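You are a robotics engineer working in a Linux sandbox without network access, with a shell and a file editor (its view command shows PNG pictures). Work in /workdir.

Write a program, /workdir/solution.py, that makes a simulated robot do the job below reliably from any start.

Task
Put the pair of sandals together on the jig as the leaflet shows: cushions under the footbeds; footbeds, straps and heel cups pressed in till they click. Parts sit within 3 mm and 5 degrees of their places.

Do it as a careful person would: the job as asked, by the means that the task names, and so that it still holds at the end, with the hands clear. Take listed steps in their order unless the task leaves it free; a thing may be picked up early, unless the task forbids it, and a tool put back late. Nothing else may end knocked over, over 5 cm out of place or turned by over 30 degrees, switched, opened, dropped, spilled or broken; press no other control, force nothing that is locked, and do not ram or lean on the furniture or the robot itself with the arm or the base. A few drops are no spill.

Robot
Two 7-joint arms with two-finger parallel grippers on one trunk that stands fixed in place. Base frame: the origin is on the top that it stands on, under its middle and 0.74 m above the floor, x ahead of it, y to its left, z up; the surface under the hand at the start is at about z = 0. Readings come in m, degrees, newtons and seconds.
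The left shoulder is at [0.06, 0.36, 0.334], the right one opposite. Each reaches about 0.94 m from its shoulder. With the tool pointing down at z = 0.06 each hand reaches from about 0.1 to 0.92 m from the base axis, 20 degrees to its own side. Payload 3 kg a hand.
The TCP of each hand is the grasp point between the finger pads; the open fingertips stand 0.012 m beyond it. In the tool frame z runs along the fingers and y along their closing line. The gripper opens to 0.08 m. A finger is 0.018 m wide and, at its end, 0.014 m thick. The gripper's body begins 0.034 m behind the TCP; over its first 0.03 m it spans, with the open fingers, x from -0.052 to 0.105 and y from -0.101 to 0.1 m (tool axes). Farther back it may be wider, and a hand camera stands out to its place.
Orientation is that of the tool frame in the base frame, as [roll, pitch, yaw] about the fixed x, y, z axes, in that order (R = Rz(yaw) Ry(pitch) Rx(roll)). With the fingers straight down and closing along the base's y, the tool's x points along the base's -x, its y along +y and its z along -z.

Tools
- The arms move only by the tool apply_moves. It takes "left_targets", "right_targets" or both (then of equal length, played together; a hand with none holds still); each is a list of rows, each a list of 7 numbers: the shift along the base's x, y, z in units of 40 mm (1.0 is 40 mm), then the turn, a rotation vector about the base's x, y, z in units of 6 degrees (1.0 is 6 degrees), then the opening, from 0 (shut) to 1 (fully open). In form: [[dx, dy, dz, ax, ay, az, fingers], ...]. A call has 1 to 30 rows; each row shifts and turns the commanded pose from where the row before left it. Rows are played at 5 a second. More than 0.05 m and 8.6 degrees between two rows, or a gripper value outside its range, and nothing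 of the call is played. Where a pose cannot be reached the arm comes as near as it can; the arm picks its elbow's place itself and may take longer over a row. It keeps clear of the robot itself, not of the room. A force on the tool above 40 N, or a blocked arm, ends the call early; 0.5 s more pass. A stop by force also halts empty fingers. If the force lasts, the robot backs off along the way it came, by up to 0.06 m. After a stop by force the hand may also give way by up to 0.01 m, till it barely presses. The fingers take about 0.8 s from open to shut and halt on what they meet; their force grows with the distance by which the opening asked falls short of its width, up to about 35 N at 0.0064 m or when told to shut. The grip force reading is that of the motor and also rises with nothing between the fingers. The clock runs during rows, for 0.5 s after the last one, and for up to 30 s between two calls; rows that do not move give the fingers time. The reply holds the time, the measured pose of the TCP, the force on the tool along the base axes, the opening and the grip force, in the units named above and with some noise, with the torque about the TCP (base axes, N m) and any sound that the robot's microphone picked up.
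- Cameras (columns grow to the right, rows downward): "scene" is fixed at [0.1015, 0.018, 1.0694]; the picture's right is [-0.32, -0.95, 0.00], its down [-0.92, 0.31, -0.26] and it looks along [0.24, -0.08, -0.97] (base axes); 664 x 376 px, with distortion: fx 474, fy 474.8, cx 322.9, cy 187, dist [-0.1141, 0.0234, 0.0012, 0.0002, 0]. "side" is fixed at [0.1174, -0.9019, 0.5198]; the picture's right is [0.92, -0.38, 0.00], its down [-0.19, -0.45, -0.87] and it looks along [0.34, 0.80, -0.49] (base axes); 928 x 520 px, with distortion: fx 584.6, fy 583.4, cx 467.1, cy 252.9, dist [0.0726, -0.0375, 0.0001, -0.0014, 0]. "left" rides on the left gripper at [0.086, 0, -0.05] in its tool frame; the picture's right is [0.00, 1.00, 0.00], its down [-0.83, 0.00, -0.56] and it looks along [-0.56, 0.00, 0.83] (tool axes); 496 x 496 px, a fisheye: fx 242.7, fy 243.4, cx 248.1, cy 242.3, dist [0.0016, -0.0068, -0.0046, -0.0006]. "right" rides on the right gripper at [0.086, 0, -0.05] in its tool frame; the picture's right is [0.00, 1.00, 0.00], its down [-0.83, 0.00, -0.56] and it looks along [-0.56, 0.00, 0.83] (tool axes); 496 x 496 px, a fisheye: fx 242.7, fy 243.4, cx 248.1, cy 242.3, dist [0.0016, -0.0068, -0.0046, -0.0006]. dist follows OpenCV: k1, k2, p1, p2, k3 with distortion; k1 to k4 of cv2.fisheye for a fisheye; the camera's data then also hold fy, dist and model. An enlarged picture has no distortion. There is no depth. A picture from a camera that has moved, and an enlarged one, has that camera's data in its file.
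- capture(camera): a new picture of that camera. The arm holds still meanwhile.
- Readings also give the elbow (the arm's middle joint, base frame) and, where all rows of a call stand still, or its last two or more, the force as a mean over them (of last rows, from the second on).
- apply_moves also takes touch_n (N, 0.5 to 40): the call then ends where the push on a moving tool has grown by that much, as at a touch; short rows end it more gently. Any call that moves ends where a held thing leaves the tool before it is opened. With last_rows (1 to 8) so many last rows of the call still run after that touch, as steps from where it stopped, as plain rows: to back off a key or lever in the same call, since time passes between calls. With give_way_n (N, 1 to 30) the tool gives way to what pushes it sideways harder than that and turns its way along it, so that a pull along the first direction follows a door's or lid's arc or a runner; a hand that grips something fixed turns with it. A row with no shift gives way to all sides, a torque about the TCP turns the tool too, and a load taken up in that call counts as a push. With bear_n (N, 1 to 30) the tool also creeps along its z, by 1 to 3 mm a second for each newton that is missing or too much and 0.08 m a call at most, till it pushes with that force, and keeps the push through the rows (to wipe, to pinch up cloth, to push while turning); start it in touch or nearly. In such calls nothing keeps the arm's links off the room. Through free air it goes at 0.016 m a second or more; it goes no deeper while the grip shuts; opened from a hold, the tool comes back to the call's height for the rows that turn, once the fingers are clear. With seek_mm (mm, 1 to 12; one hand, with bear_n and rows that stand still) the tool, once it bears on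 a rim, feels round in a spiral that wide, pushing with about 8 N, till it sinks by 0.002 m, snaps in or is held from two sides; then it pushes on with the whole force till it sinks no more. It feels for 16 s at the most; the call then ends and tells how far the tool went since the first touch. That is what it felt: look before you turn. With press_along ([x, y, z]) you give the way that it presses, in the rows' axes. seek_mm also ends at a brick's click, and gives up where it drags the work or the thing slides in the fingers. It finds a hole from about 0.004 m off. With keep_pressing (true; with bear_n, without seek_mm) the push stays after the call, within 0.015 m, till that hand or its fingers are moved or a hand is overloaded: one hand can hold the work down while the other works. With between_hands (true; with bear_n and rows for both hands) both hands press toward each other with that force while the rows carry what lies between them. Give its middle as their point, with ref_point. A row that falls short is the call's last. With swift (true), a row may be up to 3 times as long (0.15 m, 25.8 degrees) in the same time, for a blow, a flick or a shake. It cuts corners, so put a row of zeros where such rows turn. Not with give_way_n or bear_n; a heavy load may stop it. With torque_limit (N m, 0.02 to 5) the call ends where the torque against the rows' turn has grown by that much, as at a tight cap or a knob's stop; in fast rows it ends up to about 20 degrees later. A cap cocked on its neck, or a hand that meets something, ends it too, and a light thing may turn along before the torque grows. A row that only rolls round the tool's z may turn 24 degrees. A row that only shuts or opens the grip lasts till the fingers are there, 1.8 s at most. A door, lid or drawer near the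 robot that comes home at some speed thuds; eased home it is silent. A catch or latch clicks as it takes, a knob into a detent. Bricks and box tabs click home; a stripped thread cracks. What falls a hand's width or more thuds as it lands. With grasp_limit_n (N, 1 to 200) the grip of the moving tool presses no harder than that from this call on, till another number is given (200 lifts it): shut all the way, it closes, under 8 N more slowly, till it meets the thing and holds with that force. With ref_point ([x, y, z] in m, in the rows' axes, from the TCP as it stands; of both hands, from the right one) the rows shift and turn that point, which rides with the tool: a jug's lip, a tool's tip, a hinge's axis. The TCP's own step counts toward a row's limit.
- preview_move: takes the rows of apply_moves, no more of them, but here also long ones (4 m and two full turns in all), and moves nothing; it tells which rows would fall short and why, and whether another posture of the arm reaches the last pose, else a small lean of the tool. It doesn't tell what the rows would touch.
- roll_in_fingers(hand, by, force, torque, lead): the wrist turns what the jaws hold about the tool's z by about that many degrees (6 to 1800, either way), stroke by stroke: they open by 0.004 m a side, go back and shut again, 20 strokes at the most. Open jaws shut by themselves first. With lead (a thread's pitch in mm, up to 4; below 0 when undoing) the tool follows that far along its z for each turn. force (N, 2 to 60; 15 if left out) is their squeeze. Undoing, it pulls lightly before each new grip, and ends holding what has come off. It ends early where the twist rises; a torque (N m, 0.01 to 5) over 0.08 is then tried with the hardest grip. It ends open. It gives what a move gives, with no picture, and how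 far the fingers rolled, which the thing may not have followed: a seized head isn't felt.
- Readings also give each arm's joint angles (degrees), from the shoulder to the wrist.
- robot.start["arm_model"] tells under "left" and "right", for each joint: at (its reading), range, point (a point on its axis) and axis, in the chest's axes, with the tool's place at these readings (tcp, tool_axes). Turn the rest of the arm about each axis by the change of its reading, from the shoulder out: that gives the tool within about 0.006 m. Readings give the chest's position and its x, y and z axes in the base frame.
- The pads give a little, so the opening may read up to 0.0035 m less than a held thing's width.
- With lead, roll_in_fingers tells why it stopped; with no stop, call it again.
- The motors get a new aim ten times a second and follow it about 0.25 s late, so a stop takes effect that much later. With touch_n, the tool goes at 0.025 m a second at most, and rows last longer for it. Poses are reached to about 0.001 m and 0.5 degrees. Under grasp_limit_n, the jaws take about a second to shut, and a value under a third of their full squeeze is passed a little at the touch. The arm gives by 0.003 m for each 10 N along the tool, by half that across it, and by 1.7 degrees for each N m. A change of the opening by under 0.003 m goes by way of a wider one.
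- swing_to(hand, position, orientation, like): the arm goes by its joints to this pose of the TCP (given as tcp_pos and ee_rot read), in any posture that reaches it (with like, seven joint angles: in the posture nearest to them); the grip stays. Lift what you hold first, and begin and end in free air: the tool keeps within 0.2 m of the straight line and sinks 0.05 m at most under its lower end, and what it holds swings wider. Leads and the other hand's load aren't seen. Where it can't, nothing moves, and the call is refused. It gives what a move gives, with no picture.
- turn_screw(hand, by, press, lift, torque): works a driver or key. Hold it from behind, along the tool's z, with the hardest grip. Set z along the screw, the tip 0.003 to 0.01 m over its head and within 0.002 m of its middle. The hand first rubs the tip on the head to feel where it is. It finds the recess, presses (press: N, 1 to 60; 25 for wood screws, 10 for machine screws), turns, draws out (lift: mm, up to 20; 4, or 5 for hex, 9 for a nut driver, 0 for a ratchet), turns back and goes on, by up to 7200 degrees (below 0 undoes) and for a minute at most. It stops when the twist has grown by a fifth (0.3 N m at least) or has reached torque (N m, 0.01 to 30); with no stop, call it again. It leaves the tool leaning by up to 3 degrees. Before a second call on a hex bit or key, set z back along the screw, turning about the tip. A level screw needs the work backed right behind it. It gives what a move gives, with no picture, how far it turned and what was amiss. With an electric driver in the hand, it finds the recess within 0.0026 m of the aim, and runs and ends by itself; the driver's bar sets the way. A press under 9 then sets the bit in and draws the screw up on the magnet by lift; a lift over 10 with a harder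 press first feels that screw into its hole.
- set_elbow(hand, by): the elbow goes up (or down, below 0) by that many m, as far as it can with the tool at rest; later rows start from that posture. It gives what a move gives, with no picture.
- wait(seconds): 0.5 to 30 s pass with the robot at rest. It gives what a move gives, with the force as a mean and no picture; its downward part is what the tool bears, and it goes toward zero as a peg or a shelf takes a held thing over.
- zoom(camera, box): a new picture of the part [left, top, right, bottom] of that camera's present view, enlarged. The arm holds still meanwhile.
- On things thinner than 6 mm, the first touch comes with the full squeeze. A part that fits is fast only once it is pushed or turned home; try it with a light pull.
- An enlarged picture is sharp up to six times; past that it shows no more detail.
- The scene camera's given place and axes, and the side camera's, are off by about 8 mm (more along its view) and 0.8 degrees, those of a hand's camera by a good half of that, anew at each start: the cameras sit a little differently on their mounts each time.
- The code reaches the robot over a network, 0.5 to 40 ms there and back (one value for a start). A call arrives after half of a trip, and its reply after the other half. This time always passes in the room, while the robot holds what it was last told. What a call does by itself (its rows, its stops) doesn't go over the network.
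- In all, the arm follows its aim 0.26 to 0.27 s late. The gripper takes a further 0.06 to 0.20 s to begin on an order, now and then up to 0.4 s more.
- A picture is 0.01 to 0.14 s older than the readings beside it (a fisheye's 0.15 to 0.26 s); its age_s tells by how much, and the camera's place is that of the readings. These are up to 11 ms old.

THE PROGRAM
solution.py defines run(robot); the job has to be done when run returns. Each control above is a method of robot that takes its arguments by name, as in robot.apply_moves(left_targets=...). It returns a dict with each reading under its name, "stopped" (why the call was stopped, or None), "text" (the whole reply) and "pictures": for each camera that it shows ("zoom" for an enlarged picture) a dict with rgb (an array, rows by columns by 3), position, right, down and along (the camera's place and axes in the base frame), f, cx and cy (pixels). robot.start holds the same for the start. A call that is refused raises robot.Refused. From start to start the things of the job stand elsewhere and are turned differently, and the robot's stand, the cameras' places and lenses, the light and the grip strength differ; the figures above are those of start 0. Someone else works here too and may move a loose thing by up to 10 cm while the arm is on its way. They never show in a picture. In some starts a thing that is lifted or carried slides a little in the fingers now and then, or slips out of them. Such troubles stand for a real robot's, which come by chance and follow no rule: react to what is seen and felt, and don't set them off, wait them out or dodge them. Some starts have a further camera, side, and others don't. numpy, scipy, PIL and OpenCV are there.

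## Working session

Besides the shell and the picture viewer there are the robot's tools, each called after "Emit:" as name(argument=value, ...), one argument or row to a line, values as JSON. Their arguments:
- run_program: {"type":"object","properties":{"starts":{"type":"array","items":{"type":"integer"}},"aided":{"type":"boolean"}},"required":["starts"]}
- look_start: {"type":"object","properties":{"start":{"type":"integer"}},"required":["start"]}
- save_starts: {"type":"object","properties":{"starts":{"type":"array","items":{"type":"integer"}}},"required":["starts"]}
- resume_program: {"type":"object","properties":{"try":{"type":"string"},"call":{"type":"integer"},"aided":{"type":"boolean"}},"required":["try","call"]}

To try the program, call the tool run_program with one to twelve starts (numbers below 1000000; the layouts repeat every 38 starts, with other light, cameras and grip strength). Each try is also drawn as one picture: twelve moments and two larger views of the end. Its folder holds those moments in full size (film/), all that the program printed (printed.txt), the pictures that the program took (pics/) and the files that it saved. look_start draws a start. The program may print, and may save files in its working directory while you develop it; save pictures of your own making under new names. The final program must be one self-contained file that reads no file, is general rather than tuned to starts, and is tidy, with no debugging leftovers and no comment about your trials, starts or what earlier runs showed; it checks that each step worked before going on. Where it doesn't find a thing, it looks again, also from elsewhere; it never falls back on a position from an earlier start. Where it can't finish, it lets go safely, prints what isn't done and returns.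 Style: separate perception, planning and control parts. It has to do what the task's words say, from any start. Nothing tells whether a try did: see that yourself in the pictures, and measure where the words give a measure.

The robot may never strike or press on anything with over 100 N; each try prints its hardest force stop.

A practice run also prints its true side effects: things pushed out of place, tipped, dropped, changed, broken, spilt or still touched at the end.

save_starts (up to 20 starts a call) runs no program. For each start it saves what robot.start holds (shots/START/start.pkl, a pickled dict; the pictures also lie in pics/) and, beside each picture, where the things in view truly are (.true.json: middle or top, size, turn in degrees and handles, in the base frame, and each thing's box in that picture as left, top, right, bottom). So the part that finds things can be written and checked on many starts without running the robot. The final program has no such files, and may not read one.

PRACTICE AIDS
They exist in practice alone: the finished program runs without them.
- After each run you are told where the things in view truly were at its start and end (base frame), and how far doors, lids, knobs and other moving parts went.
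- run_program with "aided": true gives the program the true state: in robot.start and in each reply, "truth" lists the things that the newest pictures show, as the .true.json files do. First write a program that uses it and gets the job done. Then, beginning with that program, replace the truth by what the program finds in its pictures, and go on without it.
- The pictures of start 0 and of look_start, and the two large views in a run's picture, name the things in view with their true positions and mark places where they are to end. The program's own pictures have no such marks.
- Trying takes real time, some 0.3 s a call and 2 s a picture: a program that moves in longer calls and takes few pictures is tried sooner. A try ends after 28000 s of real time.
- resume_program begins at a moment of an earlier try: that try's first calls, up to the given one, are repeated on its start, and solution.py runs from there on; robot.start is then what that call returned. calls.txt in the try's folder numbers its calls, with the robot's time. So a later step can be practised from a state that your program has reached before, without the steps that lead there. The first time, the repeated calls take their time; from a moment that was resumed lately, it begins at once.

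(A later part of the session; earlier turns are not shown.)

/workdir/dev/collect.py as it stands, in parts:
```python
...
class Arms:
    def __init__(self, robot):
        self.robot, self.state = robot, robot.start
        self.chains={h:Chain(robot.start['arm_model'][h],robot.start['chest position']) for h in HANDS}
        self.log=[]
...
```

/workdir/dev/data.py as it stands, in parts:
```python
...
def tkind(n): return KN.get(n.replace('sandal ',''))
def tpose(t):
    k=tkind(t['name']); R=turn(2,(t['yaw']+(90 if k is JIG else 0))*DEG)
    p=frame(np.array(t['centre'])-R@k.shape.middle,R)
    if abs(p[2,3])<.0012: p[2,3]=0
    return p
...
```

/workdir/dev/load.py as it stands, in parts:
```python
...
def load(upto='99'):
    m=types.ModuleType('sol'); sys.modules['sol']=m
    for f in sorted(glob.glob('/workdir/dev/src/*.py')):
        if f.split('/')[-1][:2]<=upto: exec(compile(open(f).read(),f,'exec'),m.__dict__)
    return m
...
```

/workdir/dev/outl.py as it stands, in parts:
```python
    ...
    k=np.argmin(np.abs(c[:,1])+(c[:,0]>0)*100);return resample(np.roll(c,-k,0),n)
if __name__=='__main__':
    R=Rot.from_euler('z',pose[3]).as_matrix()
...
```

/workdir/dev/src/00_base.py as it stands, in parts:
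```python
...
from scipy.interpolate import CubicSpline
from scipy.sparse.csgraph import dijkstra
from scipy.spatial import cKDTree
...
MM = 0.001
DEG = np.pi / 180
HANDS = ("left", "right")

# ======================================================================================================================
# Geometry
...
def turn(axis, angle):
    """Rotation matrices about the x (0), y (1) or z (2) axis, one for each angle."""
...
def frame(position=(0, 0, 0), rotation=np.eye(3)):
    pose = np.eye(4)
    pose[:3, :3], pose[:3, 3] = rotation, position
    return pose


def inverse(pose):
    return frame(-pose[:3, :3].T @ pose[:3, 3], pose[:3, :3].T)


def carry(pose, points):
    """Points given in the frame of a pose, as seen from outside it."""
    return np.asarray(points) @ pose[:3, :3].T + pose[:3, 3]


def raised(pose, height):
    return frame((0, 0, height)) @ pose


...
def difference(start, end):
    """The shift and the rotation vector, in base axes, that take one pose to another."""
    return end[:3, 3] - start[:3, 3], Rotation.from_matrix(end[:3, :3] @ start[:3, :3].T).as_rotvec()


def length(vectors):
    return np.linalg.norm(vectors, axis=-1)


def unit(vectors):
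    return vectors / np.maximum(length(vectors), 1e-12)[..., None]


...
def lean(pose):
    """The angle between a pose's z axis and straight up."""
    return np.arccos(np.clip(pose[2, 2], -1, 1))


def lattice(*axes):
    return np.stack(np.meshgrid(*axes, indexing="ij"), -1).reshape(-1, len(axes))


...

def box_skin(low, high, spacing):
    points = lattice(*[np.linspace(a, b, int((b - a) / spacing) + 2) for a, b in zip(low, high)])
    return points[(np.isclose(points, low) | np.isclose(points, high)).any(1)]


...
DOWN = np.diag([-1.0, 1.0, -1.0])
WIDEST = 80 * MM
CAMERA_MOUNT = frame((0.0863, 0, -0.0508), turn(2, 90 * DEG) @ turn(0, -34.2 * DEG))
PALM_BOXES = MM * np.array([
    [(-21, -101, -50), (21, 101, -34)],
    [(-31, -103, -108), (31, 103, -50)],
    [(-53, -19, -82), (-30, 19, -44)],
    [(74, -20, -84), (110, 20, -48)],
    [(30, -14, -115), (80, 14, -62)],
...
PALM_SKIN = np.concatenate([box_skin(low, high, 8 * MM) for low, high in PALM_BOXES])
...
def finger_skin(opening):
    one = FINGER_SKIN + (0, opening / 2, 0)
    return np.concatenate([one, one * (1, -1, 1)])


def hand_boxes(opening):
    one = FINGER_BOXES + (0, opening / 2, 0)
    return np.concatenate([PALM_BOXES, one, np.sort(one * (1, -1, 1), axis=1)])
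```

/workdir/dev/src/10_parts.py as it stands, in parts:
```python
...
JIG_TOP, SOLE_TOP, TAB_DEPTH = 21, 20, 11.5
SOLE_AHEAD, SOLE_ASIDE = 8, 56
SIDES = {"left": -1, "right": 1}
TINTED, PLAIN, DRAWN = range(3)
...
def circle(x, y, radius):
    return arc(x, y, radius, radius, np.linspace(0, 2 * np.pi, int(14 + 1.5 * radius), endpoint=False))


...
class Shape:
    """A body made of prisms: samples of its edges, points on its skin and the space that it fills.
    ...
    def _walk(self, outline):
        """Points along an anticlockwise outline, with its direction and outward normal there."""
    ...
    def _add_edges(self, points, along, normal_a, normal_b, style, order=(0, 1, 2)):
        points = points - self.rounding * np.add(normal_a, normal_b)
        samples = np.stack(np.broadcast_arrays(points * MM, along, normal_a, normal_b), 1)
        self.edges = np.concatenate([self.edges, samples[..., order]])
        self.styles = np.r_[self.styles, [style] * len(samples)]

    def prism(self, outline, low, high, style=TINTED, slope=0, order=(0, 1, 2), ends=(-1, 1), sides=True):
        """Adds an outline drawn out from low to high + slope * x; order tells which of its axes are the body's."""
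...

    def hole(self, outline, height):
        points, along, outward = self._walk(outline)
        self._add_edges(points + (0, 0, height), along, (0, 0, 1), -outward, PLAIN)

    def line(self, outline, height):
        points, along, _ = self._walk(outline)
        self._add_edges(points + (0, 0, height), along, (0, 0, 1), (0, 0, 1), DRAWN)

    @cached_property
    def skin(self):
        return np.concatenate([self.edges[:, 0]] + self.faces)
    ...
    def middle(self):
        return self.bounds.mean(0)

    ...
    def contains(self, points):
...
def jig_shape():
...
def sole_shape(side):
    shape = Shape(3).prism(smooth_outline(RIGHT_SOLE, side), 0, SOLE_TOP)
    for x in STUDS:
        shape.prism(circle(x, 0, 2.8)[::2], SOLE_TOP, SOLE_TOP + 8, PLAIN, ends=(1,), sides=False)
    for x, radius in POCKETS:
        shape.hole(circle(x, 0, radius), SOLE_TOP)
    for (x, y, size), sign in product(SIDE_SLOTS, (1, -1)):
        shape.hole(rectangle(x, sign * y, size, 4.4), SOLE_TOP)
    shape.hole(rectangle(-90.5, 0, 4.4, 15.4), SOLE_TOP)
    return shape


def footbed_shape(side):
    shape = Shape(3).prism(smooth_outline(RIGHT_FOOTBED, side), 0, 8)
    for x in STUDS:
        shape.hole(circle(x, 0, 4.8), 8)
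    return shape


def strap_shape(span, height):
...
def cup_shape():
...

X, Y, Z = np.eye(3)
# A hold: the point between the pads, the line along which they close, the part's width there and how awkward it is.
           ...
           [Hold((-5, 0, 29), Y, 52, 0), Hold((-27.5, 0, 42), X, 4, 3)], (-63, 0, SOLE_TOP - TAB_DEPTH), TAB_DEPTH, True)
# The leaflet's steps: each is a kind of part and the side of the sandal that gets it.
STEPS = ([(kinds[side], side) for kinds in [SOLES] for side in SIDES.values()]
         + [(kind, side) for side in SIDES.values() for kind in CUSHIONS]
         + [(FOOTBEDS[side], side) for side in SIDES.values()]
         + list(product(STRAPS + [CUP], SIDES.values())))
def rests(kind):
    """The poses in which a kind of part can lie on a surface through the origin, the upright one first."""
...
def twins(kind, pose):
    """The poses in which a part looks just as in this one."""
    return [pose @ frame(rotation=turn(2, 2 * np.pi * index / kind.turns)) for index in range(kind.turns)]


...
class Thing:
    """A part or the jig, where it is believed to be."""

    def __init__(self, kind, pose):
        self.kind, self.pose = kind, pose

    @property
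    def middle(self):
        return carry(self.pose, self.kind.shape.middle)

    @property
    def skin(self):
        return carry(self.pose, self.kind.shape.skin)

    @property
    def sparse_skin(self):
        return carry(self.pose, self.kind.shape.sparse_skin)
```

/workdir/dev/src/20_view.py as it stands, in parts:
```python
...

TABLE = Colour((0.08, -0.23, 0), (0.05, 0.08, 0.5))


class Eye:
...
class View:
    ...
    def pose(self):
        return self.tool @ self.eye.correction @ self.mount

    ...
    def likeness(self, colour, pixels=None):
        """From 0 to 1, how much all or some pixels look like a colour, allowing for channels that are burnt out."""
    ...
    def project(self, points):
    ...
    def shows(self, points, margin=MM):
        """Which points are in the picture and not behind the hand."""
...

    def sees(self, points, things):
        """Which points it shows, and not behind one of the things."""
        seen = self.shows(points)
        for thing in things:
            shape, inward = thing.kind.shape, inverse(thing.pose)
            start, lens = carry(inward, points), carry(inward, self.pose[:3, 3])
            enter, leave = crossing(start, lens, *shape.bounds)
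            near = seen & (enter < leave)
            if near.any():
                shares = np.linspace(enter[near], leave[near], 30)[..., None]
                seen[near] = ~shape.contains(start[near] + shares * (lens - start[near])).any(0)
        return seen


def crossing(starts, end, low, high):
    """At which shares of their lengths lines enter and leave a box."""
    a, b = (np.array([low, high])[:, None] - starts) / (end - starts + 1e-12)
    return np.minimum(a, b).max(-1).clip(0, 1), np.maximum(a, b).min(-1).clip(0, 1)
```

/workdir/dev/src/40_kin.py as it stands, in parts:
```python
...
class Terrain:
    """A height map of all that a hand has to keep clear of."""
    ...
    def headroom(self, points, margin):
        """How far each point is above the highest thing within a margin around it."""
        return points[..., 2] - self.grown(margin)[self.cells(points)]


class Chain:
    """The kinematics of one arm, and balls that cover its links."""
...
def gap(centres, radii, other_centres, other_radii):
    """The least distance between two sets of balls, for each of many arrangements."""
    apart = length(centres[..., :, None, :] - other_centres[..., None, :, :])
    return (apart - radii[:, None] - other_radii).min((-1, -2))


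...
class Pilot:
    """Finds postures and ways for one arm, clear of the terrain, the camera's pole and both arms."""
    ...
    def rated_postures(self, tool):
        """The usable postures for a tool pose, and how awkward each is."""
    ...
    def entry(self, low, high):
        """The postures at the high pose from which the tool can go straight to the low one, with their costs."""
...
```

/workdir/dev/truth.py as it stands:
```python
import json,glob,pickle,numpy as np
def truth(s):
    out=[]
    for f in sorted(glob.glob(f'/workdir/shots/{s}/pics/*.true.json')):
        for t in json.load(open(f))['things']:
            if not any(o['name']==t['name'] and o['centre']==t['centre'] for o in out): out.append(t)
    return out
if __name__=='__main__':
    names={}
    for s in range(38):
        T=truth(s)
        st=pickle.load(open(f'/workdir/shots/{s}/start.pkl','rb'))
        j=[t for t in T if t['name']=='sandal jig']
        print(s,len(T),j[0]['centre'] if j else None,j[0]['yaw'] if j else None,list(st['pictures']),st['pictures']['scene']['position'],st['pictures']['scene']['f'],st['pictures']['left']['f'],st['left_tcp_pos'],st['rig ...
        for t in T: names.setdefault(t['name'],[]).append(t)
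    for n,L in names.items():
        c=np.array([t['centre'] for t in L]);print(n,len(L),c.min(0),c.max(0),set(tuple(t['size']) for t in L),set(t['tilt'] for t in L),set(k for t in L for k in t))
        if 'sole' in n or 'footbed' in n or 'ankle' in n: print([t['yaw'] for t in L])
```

```bash
cd /workdir/dev; python - <<'E'
s=open('src/10_parts.py').read()
a=s.index("X, Y, Z = np.eye(3)"); b=s.index("# The leaflet's steps")
s=s[:a]+'''# A hold: the point between the pads, the line along which they close, the part's width there, how far above that point
# the tool should be, and how awkward the hold is.
Hold = namedtuple("Hold", "point axis width rise cost")
# A colour: log(red / green), log(blue / green) and the log of the brightness beside the table's, each with its spread.
Colour = namedtuple("Colour", "mean spread")
# A kind of part. turns: in how many turns about z it looks the same. undersides: the directions that may point down
# when it has tipped over. seat: its place on a sole. lead: how far it sinks into that place. drop: how far above it
# the fingers have to let go. clicks: whether it latches there.
Kind = namedtuple("Kind", "name shape colour holds seat lead turns undersides drop clicks",
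                  defaults=([], None, 0, 1, [], 0, False))

TABLE = Colour((0.08, -0.23, 0), (0.045, 0.08, 0.6))
NAVY = Colour((-0.11, 0.24, -1.05), (0.09, 0.14, 0.6))


def sole_kind(name, side):
    holds = [Hold((-22, -1.2 * side, 12), Y, 61, 4, 0), Hold((-56, 0, 12), Y, 65, 4, 1.5),
             Hold((40, 28, 17), Y, 23.5, 8, 4), Hold((40, -28, 17), Y, 23.5, 8, 4)]
    colour = Colour((0.04, -0.1, 0.2), (0.045, 0.055, 0.35))
    return Kind(name + " sole", sole_shape(side), colour, holds, (SOLE_AHEAD, -side * SOLE_ASIDE, JIG_TOP), 11)


def footbed_kind(name, side):
    holds = [Hold((-21, -1.1 * side, 5), Y, 42, 9, 0), Hold((42, 0, 5), Y, 61, 9, 2), Hold((-50, 0, 5), Y, 45.5, 9, 2.5)]
    colour = Colour((-0.09, 0.14, -0.65), (0.07, 0.09, 0.5))
    return Kind(name + " footbed", footbed_shape(side), colour, holds, (0, 0, SOLE_TOP), 8, clicks=True)


def cushion_kind(name, x, diameter, colour):
    shape = Shape(2, rounding=0.4).prism(circle(0, 0, diameter / 2), 0, 9, sides=False)
    return Kind(name, shape, colour, [Hold((0, 0, 6.5), Y, diameter, 9.5, 0)], (x, 0, SOLE_TOP - 9), 9, 12, drop=7)


def strap_kind(name, x, span, height, colour):
    holds = [Hold((0, 0, 18 + height / 8), Y, span, 4.5, 0), Hold((0, 0, 21 + height / 7), Y, span, 4, 2),
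             Hold((0, 0, height - 3), X, 16, 4, 4)]
    seat = (x, 0, SOLE_TOP - TAB_DEPTH)
    return Kind(name, strap_shape(span, height), colour, holds, seat, TAB_DEPTH, 2, [X, Z], clicks=True)


JIG = Kind("jig", jig_shape(), Colour((0.22, -0.39, -0.1), (0.05, 0.09, 0.5)))
SOLES = {side: sole_kind(name, side) for name, side in SIDES.items()}
FOOTBEDS = {side: footbed_kind(name, side) for name, side in SIDES.items()}
CUSHIONS = [cushion_kind("heel cushion", -58, 28, Colour((0.83, -0.3, -0.6), (0.24, 0.13, 0.6))),
            cushion_kind("ball cushion", 40, 36, Colour((0.45, -0.88, -0.35), (0.12, 0.24, 0.6)))]
STRAPS = [strap_kind("toe strap", 42, 71, 44, NAVY),
          strap_kind("instep strap", 0, 56, 55.5, Colour((-0.6, -0.03, -0.6), (0.28, 0.09, 0.6))),
          strap_kind("ankle strap", -40, 54, 64.5, Colour((-0.01, -0.03, -0.33), (0.045, 0.07, 0.35)))]
CUP = Kind("heel cup", cup_shape(), NAVY, [Hold((-6, 0, 29), Y, 52, 8, 0), Hold((-27, 0, 42), X, 4.5, 3, 3)],
           (-63, 0, SOLE_TOP - TAB_DEPTH), TAB_DEPTH, 1, [X, -X, unit(np.array([15.5, 0, 29]))], clicks=True)
KINDS = [*SOLES.values(), *FOOTBEDS.values(), *CUSHIONS, *STRAPS, CUP]
'''+s[b:]
s=s.replace("[(kinds[side], side) for kinds in [SOLES] for side in SIDES.values()]","[(SOLES[side], side) for side in SIDES.values()]")
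s=s.replace('''    def hole(self, outline, height):
        points, along, outward = self._walk(outline)
        self._add_edges(points + (0, 0, height), along, (0, 0, 1), -outward, PLAIN)
''','''    def hole(self, outline, height):
        points, along, outward = self._walk(outline)
        self._add_edges(points + (0, 0, height), along, (0, 0, 1), -outward, PLAIN)

    def pocket(self, x, radius, floor, height):
        self.hole(circle(x, 0, radius), height)
        for face in self.faces:
            inside = length(face[:, :2] - (x * MM, 0)) < radius * MM
            face[inside, 2] = np.minimum(face[inside, 2], floor * MM)
''').replace("shape.hole(circle(x, 0, radius), SOLE_TOP)","shape.pocket(x, radius, SOLE_TOP - 9, SOLE_TOP)")
s=s.replace('''    """A part or the jig, where it is believed to be."""

    def __init__(self, kind, pose):
        self.kind, self.pose = kind, pose
''','''    """A part or the jig, where it is believed to be. A part that sits in its place has a base: the jig or a sole."""

    def __init__(self, kind, pose, merit=0):
        self.kind, self.pose, self.merit, self.base = kind, pose, merit, None
''')
s+='''

class Scene:
    """What is known of the table: the jig and the parts, points on all other things, and points of bare table."""

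    def __init__(self):
        self.things, self.obstacles, self.bare = [], np.zeros((0, 3)), np.zeros((0, 3))

    def others(self, *things):
        return [thing for thing in self.things if thing not in things]

    def all_of(self, kind):
        return [thing for thing in self.things if thing.kind is kind]

    def loose(self, *kinds):
        return [thing for kind in kinds for thing in self.all_of(kind) if thing.base is None]

    def lacking(self, kind):
        return max(1, sum(wanted is kind for wanted, _ in STEPS)) - len(self.all_of(kind))

    def add(self, thing):
        """Takes a thing in; where there are too many of its kind then, the least convincing one goes."""
        self.things.append(thing)
        if self.lacking(thing.kind) < 0:
            self.things.remove(min(self.loose(thing.kind), key=lambda other: other.merit))

    def base_for(self, kind, side):
        return self.all_of(JIG if kind is SOLES[side] else SOLES[side])[0]

    def move(self, thing, pose):
        """Gives a thing a new pose; what sits on it goes along."""
        for rider in self.things:
            if rider.base is thing:
                self.move(rider, pose @ inverse(thing.pose) @ rider.pose)
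        thing.pose = pose

    def points(self, *left_out):
        return np.concatenate([self.obstacles] + [thing.skin for thing in self.others(*left_out)])


def seat_on(base, kind):
    return base.pose @ frame(np.multiply(kind.seat, MM))
'''
open('src/10_parts.py','w').write(s)
s=open('src/00_base.py').read()
s=s.replace('HANDS = ("left", "right")\n','HANDS = ("left", "right")\nX, Y, Z = np.eye(3)\n').replace("from scipy.sparse.csgraph","from scipy.ndimage import label\nfrom scipy.sparse.csgraph")
s=s.replace('''def box_skin(''','''def crossing(starts, ends, low, high):
    """At which shares of their lengths lines enter and leave a box."""
    a, b = (np.array([low, high])[:, None] - starts) / (ends - starts + 1e-12)
    return np.minimum(a, b).max(-1).clip(0, 1), np.maximum(a, b).min(-1).clip(0, 1)


def box_skin(''')
open('src/00_base.py','w').write(s)
s=open('src/20_view.py').read()
s=s.replace("TABLE = Colour((0.08, -0.23, 0), (0.05, 0.08, 0.5))\n\n","")
s=s[:s.index("    def sees")]+'''    def sees(self, points, things):
        """Which points it shows, and not behind one of the things."""
        seen = self.shows(points)
        seen[seen] = in_sight(points[seen], self.pose[:3, 3], things)
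        return seen


def in_sight(points, lens, things):
    """Which points none of the things hides from a lens."""
    seen = np.ones(len(points), bool)
    for thing in things:
        shape, inward = thing.kind.shape, inverse(thing.pose)
        start, end = carry(inward, points), carry(inward, lens)
        enter, leave = crossing(start, end, *shape.bounds)
        near = seen & (enter < leave)
        if near.any():
            shares = np.linspace(enter[near], leave[near], 30)[..., None]
            seen[near] = ~shape.contains(start[near] + shares * (end - start[near])).any(0)
    return seen
'''
open('src/20_view.py','w').write(s)
s=open('src/26_stereo.py').read()
s+='''

def standing(points):
    """Drops specks that hang in the air, and carries what reaches the top of the relief's range further up."""
    if not len(points):
        return points
    cells = ((points - points.min(0)) / 0.015).astype(int)
    filled = np.zeros(cells.max(0) + 1, bool)
    filled[tuple(cells.T)] = True
    lumps = label(filled, np.ones((3, 3, 3)))[0][tuple(cells.T)]
    sizes = np.bincount(lumps)
    points = points[((sizes > 250) | (np.bincount(lumps, points[:, 2] < 0.07) > sizes / 3))[lumps]]
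    return points + (points[:, 2:] > 0.31) * Z


def bare_table(view):
    """Points at which a picture shows the table itself."""
    ground = lattice(np.arange(0.1, 0.66, 0.005), view.pose[1, 3] + np.arange(-0.2, 0.2, 0.005), [0])
    return ground[view.shows(ground) & (view.likeness(TABLE, view.project(ground)) > 0.4)]
'''
open('src/26_stereo.py','w').write(s)
E
cat > src/45_plan.py <<'E'
PARKED = DEG * np.array([0, -25, 0, 100, 0, 105, 0])
# A stop of the hand: the tool's pose, how far the fingers may open there, how far above it the swings begin and end,
# the postures for that upper pose with their costs, and the cost of the whole.
Stop = namedtuple("Stop", "tool opening lift postures costs cost")
# A transfer of a part, held by one of its holds, from where it lies to a goal pose.
Transfer = namedtuple("Transfer", "cost hand part hold pick place goal")


def other_hand(hand):
    return HANDS[hand == HANDS[0]]


def cheapest(options):
    return min(filter(None, options), key=lambda option: option.cost, default=None)


class Planner:
    """Plans where a hand takes, puts and looks at things, with the other arm parked and some things left out."""
    TILTS = DEG * np.array([0, 14, -14, 23, -23, 28, -28, 32, -32, 40, -40, 48, -48, 56, -56])
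    SPARES = ((14 * MM, 0), (10 * MM, 0.3), (7 * MM, 1.5))
    STEEPEST = 66 * DEG

    def __init__(self, chains, scene, *left_out):
        self.scene, self.things = scene, scene.others(*left_out)
        self.terrain = Terrain(scene.points(*left_out))
        self.pilots = {hand: Pilot(chains[hand], self.terrain, chains[other_hand(hand)], PARKED) for hand in HANDS}
        self._entries = {}

    def room(self, tool, width, leeway=0):
        """The opening with which the hand fits at a pose, and a cost for how tight it is; None where it doesn't fit."""
        palm = carry(tool, PALM_SKIN)
        if lean(tool @ frame(rotation=DOWN)) > self.STEEPEST or self.terrain.headroom(palm, 4 * MM).min() < 2.5 * MM - leeway:
            return None
        tight = 0.5 * sum(self.terrain.headroom(palm, margin).min() < 4 * MM for margin in (8 * MM, 12 * MM, 18 * MM))
        for spare, cost in self.SPARES:
            opening = min(width + spare, WIDEST)
            fingers = carry(tool, np.concatenate([finger_skin(opening), finger_skin(width + 5 * MM)]))
            if self.terrain.headroom(fingers, 2 * MM).min() > MM - leeway:
                return opening, cost + tight
        return None

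    def stop(self, hand, tool, part, width):
        """How a hand gets to a pose at which it holds a part; None where it can't."""
        room = self.room(tool, width)
        if room is None:
            return None
        skin, hand_skin = part.sparse_skin, carry(tool, Pilot.HAND_SKIN)
        depth = max(skin[:, 2].max() - hand_skin[:, 2].min(), -self.terrain.headroom(np.r_[skin, hand_skin], 18 * MM).min())
        lift = np.clip(depth + 26 * MM, 0.05, 0.14)
        key = (hand, *np.round(tool[:3, 3] / 0.004), *np.round(tool[:3, :2].ravel(), 1))
        if key not in self._entries:
            self._entries[key] = self.pilots[hand].entry(tool, raised(tool, lift))
        postures, costs = self._entries[key]
        if not len(postures):
            return None
        hidden = 1 - in_sight(skin + 15 * MM * Z, carry(tool, CAMERA_MOUNT[:3, 3]) + 15 * MM * Z, self.things).mean()
        return Stop(tool, room[0], lift, postures, costs, room[1] + costs.min() + 2 * hidden)

    def grasp(self, part, hold, axis, tilt, goals):
        """The lowest tool pose for a hold that fits around the part, where it lies and at one of the goals at least."""
        point, width = carry(part.pose, np.multiply(hold.point, MM)), hold.width * MM
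        down = unit(axis * axis[2] - Z)
        rotation = np.transpose([np.cross(axis, down), axis, down]) @ turn(1, tilt)
        boxes = np.concatenate([PALM_BOXES + (0, 0, 2.5 * MM), hand_boxes(min(width + 8 * MM, WIDEST))[len(PALM_BOXES):]])
        for rise in np.arange(hold.rise, min(11.6 / np.cos(tilt), 9 / abs(np.sin(tilt) + 1e-9)), 0.7):
            tool = frame(point - rise * MM * down, rotation)
            if self.room(tool, width) and any(self.room(goal @ inverse(part.pose) @ tool, width) for goal in goals):
                skin = carry(inverse(tool), part.skin)
                if not any(np.less(*crossing(skin, skin - 0.2 * rotation[2], *box)).any() for box in boxes):
                    return tool
        return None

    def transfer(self, part, goals, failed=()):
        """The easiest transfer of a part to one of the goal poses, unlike those that failed; None if there is none."""
        best = None
        options = [(hold.cost + 4.5 * abs(tilt), hold, tilt) for hold in part.kind.holds for tilt in self.TILTS]
        for cost, hold, tilt in sorted(options, key=lambda option: option[0]):
            if best and cost + 1.5 > best.cost:
                break
            count = max(2, part.kind.turns)
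            for axis in part.pose[:3, :3] @ turn(2, 2 * np.pi * np.arange(count) / count) @ hold.axis:
                tool = self.grasp(part, hold, axis, tilt, goals) if abs(axis[2]) < 0.7 else None
                for hand in HANDS if tool is not None else ():
                    pick = self.stop(hand, tool, part, hold.width * MM)
                    again = 3 * sum(old.part is part and old.hand == hand and length(difference(old.pick.tool, tool)[1]) < 0.2
                                    for old in failed)
                    if pick is None or (best and cost + again + pick.cost + 0.7 > best.cost):
                        continue
                    for goal in goals:
                        place = self.stop(hand, goal @ inverse(part.pose) @ tool, Thing(part.kind, goal), hold.width * MM)
                        if place:
                            total = cost + again + pick.cost + place.cost + 3 * (1 + place.tool[2, 2])
                            best = cheapest([best, Transfer(total, hand, part, hold, pick, place, goal)])
        return best

    def to_seat(self, part, seat, failed=()):
        return self.transfer(part, twins(part.kind, raised(seat, part.kind.drop * MM)), failed)

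    def free_places(self, kind, rest):
        """Poses on bare table, well clear of all else: for each of some spots in easy reach, a list of turns."""
        jig, bare = self.scene.all_of(JIG)[0].middle, cKDTree(self.scene.bare)
        spots = lattice(np.arange(0.2, 0.62, 0.02), jig[1] + np.arange(-0.5, 0.5, 0.02), [0])
        reach = np.min([length((spots - pilot.chain.shoulder)[:, :2]) for pilot in self.pilots.values()], axis=0)
        crowd = sum(-self.terrain.headroom(spots, margin) for margin in (0.03, 0.06, 0.12, 0.18))
        used = []
        for spot in spots[np.argsort(np.abs(reach - 0.45) + 0.3 * length(spots - jig) + 2 * crowd)]:
            if len(used) < 12 and all(length(spot - other) > 0.05 for other in used):
                poses = [frame(spot, rotation) @ rest for rotation in turn(2, np.arange(12) * 30 * DEG)]
                shadows = [Thing(kind, pose).sparse_skin * (1, 1, 0) for pose in poses]
                poses = [pose for pose, shadow in zip(poses, shadows) if self.terrain.headroom(shadow, 18 * MM).min() == 0
                         and bare.query(shadow + 15 * MM * unit(shadow - spot))[0].max() < 5 * MM]
                if poses:
                    used.append(spot)
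                    yield poses

    def relay(self, part, seat, failed=()):
        """A transfer to a free place from which the part can go to its seat, or else lies nearer to upright."""
        poses = rests(part.kind)
        tipped = lean(part.pose) > 45 * DEG
        for rest in [poses[0]] + [pose for pose in poses[1:] if lean(pose) < lean(part.pose) - 30 * DEG]:
            for goals in self.free_places(part.kind, rest):
                first = self.transfer(part, [raised(goal, 3 * MM * tipped) for goal in goals], failed)
                if first and (rest is not poses[0] or seat is None or self.to_seat(Thing(part.kind, first.goal), seat)):
                    return first
        return None

    def outlook(self, hand, point, distance, earlier=()):
        """Postures, with their costs, from which a hand's camera sees a point, unlike the earlier tool poses."""
        def traits(tool):
            lens = carry(tool, CAMERA_MOUNT[:3, 3])
            return np.r_[tool[:3, 0], 2 * unit(point - lens) @ tool[:3, :3], 2 * unit(point - lens)]

        options, pilot, known = [], self.pilots[hand], [traits(tool) for tool in earlier]
        for bearing, slant, yaw, pitch in DEG * lattice(range(0, 360, 45), (10, 25, 38), range(0, 360, 45), (0, 25)):
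            sight, rotation = turn(2, bearing) @ turn(1, slant) @ Z, turn(2, yaw) @ DOWN @ turn(1, pitch)
            tool = frame(point + distance * sight - rotation @ CAMERA_MOUNT[:3, 3], rotation)
            aside, below, _ = -sight @ rotation @ CAMERA_MOUNT[:3, :3]
            if np.hypot(aside, below + 0.2) < 0.36:
                novelty = min((length(traits(tool) - other) for other in known), default=0)
                options.append((abs(slant - 25 * DEG) + 0.3 * pitch - novelty, tool, sight))
        found = []
        for cost, tool, sight in sorted(options, key=lambda option: option[0]):
            ray = point + np.linspace(0.1, distance, 12)[:, None] * sight
            if min(self.terrain.headroom(carry(tool, Pilot.HAND_SKIN), 0.03).min() - 0.03,
                   self.terrain.headroom(ray, 18 * MM).min()) > 0:
                postures, costs = pilot.rated_postures(tool)
                if len(postures) and gap(ray, np.zeros(len(ray)), pilot.chain.column[:, :3], pilot.chain.column[:, 3]) > 0:
                    found.append((postures, costs + 3 * cost))
            if len(found) == 6:
                break
        return tuple(map(np.concatenate, zip(*found))) or (np.zeros((0, 7)), np.zeros(0))

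    def station(self, hand, y):
        """Postures, with their costs, from which a hand's camera looks down on a strip of the table."""
        rotation = turn(2, -np.sign(self.pilots[hand].chain.shoulder[1]) * 90 * DEG) @ DOWN @ turn(1, 20 * DEG)
        return self.pilots[hand].rated_postures(frame((0.42, y, 0.5) - rotation @ CAMERA_MOUNT[:3, 3], rotation))


E
cat > t_plan.py <<'E'
from data import *
import time,sys
def scene_for(s):
    st=pickle.load(open(f'/workdir/shots/{s}/start.pkl','rb'))
    chains={h:Chain(st['arm_model'][h],st['chest position']) for h in HANDS}
    sc=Scene(); 
    for t in truth(s):
        k=tkind(t['name']); p=tpose(t)
        if t['tilt']>5: p=frame((*t['centre'][:2],0),turn(2,t['yaw']*DEG))@rests(k)[1]
        sc.things.append(Thing(k,p))
    j=sc.all_of(JIG)[0].middle
    an=[t.middle[0] for t in sc.all_of(STRAPS[2])]
    x0=max(.535,max(an)+.04) if s!=25 else .5
    P=lattice(np.arange(x0,x0+.15,.003),j[1]+np.arange(-.21,.21,.003)); W=lattice([.76],np.arange(-1,.7,.003),[1.])
    sc.obstacles=np.r_[np.c_[P,(P[:,0]-x0)*1.73],W,lattice(np.arange(-.05,.08,.003),np.arange(-.04,.04,.003),[.1])]
    sc.bare=lattice(np.arange(.1,.66,.005),j[1]+np.arange(-.42,.42,.005),[0])
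    return chains,sc
def desc(t): return f"{t.hand[0]}{t.part.kind.holds.index(t.hold) if t.hold is not t.part.kind.holds[0] else ''}{'/%d'%round(lean(t.pick.tool@frame(rotation=DOWN))/DEG) if t.pick.tool[2,2]>-.999 else ''}:{t.cost:.0f}"
if __name__=='__main__':
  for s in map(int,sys.argv[1:]):
    chains,sc=scene_for(s); t0=time.time(); o=[]
    for kind,side in STEPS:
        base=sc.base_for(kind,side); seat=seat_on(base,kind); parts=sc.loose(kind)
        if not parts: o.append('.'); continue
        t=cheapest(Planner(chains,sc,p).to_seat(p,seat) for p in parts); part=t.part if t else parts[0]
        if t: o.append(desc(t))
        else:
            r=Planner(chains,sc,part).relay(part,seat); o.append(f'RELAY[{desc(r)}]' if r else f'NONE[{kind.name} {part.middle[:2]}]')
        part.pose=seat; part.base=base
    print(s,' '.join(o),round(time.time()-t0),flush=True)
E
export OMP_NUM_THREADS=1 OPENBLAS_NUM_THREADS=1; (timeout 560 python t_plan.py $(seq 0 18) > /tmp/a.txt 2>&1 & timeout 560 python t_plan.py $(seq 19 37) > /tmp/b.txt 2>&1; wait); cat /tmp/a.txt /tmp/b.txt
```

```text
0 l:1 l:1 l:1 l:1 l:2 r:2 r:1 r:3 r:1 r:1 l:1 r:1 l2/14:8 l:2 l:1 . 3
1 l:1 r/14:3 l:2 l:1 r:2 r:2 l:1 r:2 l:1 r:1 l:1 r:3 l:2 r/14:5 l1/14:6 . 4
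2 l:1 l/23:4 l:1 r:2 r:3 r/14:2 l:2 r:4 l:1 r/23:6 l:1 l:3 l2:5 l:3 l:2 . 5
3 r:1 l:1 r:1 r:1 l:1 l/14:4 r/14:3 l:1 r/14:3 r/14:4 r:1 l:2 l:1 l:2 l:1 . 3
4 l:1 l/23:4 l:1 r:1 r:3 r/14:4 l:2 r:4 l:1 r/14:2 l:1 r:3 l:1 l:3 l:1 . 6
5 r:4 r:4 r:2 r:1 r/14:4 r:1 r/14:3 r:1 r:1 r2/14:7 r/14:3 r:3 r:3 r:4 r:3 . 8
6 l:1 l:2 l:1 l:1 l/23:3 r:1 r:1 r/23:4 r:2 l2:5 r:3 NONE[instep strap [ 0.077 -0.052]] l:1 r:5 l:1 . 7
7 l:1 l:1 r:2 l:1 r/14:3 r/14:4 r:1 r:3 r:1 l:2 l:1 r:2 l:2 l:2 l:1 . 4
8 r:1 l:1 l/23:3 r:1 NONE[heel cushion [0.645 0.277]] l:2 r:1 l:1 r:1 l/14:3 l:1 l:2 l:1 l:2 l:1 . 4
9 l:1 r:3 l:1 l:1 r/14:5 r:2 l1:3 r:3 l:1 r/14:3 l:1 NONE[instep strap [ 0.597 -0.523]] l:1 l:3 l:1 . 10
10 l:1 l:3 l:1 l:1 r/14:3 r:1 r:1 r:4 l:1 r:2 l:1 r:1 l:1 l:2 l:1 . 3
11 l:1 l:1 r:1 l:1 r:2 r:2 r:1 r:3 r:1 l/14:3 l:1 r2/14:8 l:1 l:3 l:1 . 3
12 r:1 l:1 l:2 r:1 r/14:3 l/14:4 r:1 l:1 l:1 r/23:4 r:1 l2:5 l:1 l:2 r:1 . 8
13 l:1 l:2 r:2 l:1 r/28:6 r/14:3 r:1 r:3 r/14:2 l2:5 l:1 r:2 l:1 l:2 r:1 . 5
14 l:3 r/14:3 r:2 r:2 l/23:4 r:3 l:1 r:3 l:1 r/23:5 l/14:2 r2/14:7 r:4 r:5 l:3 . 7
15 r:1 l:1 r/14:2 l:1 r/14:5 l/14:2 r:1 l:2 l:1 r:2 l:1 r:1 l:2 l:2 l:1 . 8
16 r:2 l:1 l:2 r:1 r:3 l:1 l:1 r:4 l:1 r:1 l:1 r/14:4 l:1 l:2 l:1 . 4
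17 r:1 l:1 r:1 r/14:3 l:2 l/23:4 r/23:3 l:1 r:1 l:1 l:2 l:2 l:1 l:2 r/14:3 . 6
18 l:1 r:4 l:2 r:2 r/14:4 l:2 l1/14:6 r/32:4 r:2 NONE[toe strap [0.663 0.035]] l:1 r:4 l:1 l/14:4 l:1 . 7
19 l:1 r:3 l:2 l:1 r:3 r:3 l:1 r:3 r:1 r2/14:9 l:2 NONE[instep strap [ 0.645 -0.655]] l/14:4 r:5 l1/14:7 . 6
20 l:1 r:3 l:2 r:1 r:2 r/14:4 l:1 r:3 l:1 r:1 l2:5 r2/14:7 r1/23:8 r:5 l:3 . 7
21 l:1 r:3 l:1 r:1 r/32:7 r:2 l1:3 r:3 r/14:4 r/14:5 l:1 r:3 l:2 r:4 l:1 . 7
22 r:1 l:1 r:1 l:2 l/23:4 l:2 r:2 l:1 l:1 r:1 l:1 r/14:4 l:1 l:2 l:1 . 7
23 l:1 l:1 l:1 l:1 r:3 r:3 r:1 r:3 l:1 r:1 l:1 r:1 l:1 l:2 r:3 . 2
24 r:1 l:1 r:1 l:1 l:1 l:1 r1:4 l:2 l:1 r:1 r:1 r:1 l:1 l:2 r/28:5 . 3
25 l:1 r:4 l:1 r:1 r/23:9 r/23:7 l:1 r:4 l/14:4 r/14:5 r/14:3 l2/23:9 l:2 l:4 l1/14:6 . 8
26 l:1 l:2 r:2 r:1 l/23:5 l:2 r:1 r/14:3 l:1 r2/14:8 l:1 r:2 l:1 l:2 l:1 . 4
27 r:1 l:1 r:1 l:1 r:2 l:1 r:1 l:1 l:1 l:1 l:2 RELAY[l/32:8] l:1 r:2 r:1 . 4
28 l:1 r:3 l:3 l/14:3 r:4 r/28:5 l:1 r:4 r:1 l:2 r:2 l:2 l:2 r:5 l:1 . 7
29 r:1 l:1 r:1 l:1 r:2 l:1 r:1 l:1 r:1 l:2 r/14:3 NONE[instep strap [0.637 0.208]] l:2 l:2 l:1 . 4
30 r:1 l:1 l/23:5 l:1 NONE[heel cushion [0.115 0.015]] r:4 r:1 l:1 r:1 l:1 l:1 l:2 l:1 l:2 r:1 . 8
31 l:1 l:2 l:1 l:1 r:3 r:2 r:1 r:4 r:2 NONE[toe strap [0.659 0.078]] r:1 l:2 l:1 r/14:5 l:1 . 5
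32 r:1 l:1 r:1 l:2 r/14:3 l/14:3 r:1 l1:3 l:1 l:2 l:1 r/14:4 l:1 l:2 r:1 . 6
33 r:3 r:2 r:2 r:1 r/14:2 r/14:2 r/14:4 r:1 r:1 r:1 r/14:2 r:1 r:3 r:4 r:5 . 6
34 r:1 l:2 l:1 l:1 NONE[heel cushion [0.1   0.227]] l:2 r:1 l1/14:5 l:1 l:1 l:1 l:1 l:1 l:1 r/14:2 . 10
35 l:1 l:2 l:1 r:1 r/23:3 l:2 l:1 r/14:3 l:1 r/14:4 l:1 r:2 l:2 l:2 l:1 . 6
36 r/23:7 r:3 r/14:4 l/23:4 l/23:4 r/28:4 r/23:7 r:3 l/40:7 r/14:5 l2/23:8 r:4 r/14:5 l/14:5 r1/32:10 . 20
37 l:1 r/23:3 l:2 r:1 r/28:6 r:2 l:1 r:3 r:1 l:2 l:1 r/14:4 l2:6 l:3 RELAY[l/23:6] . 4
```

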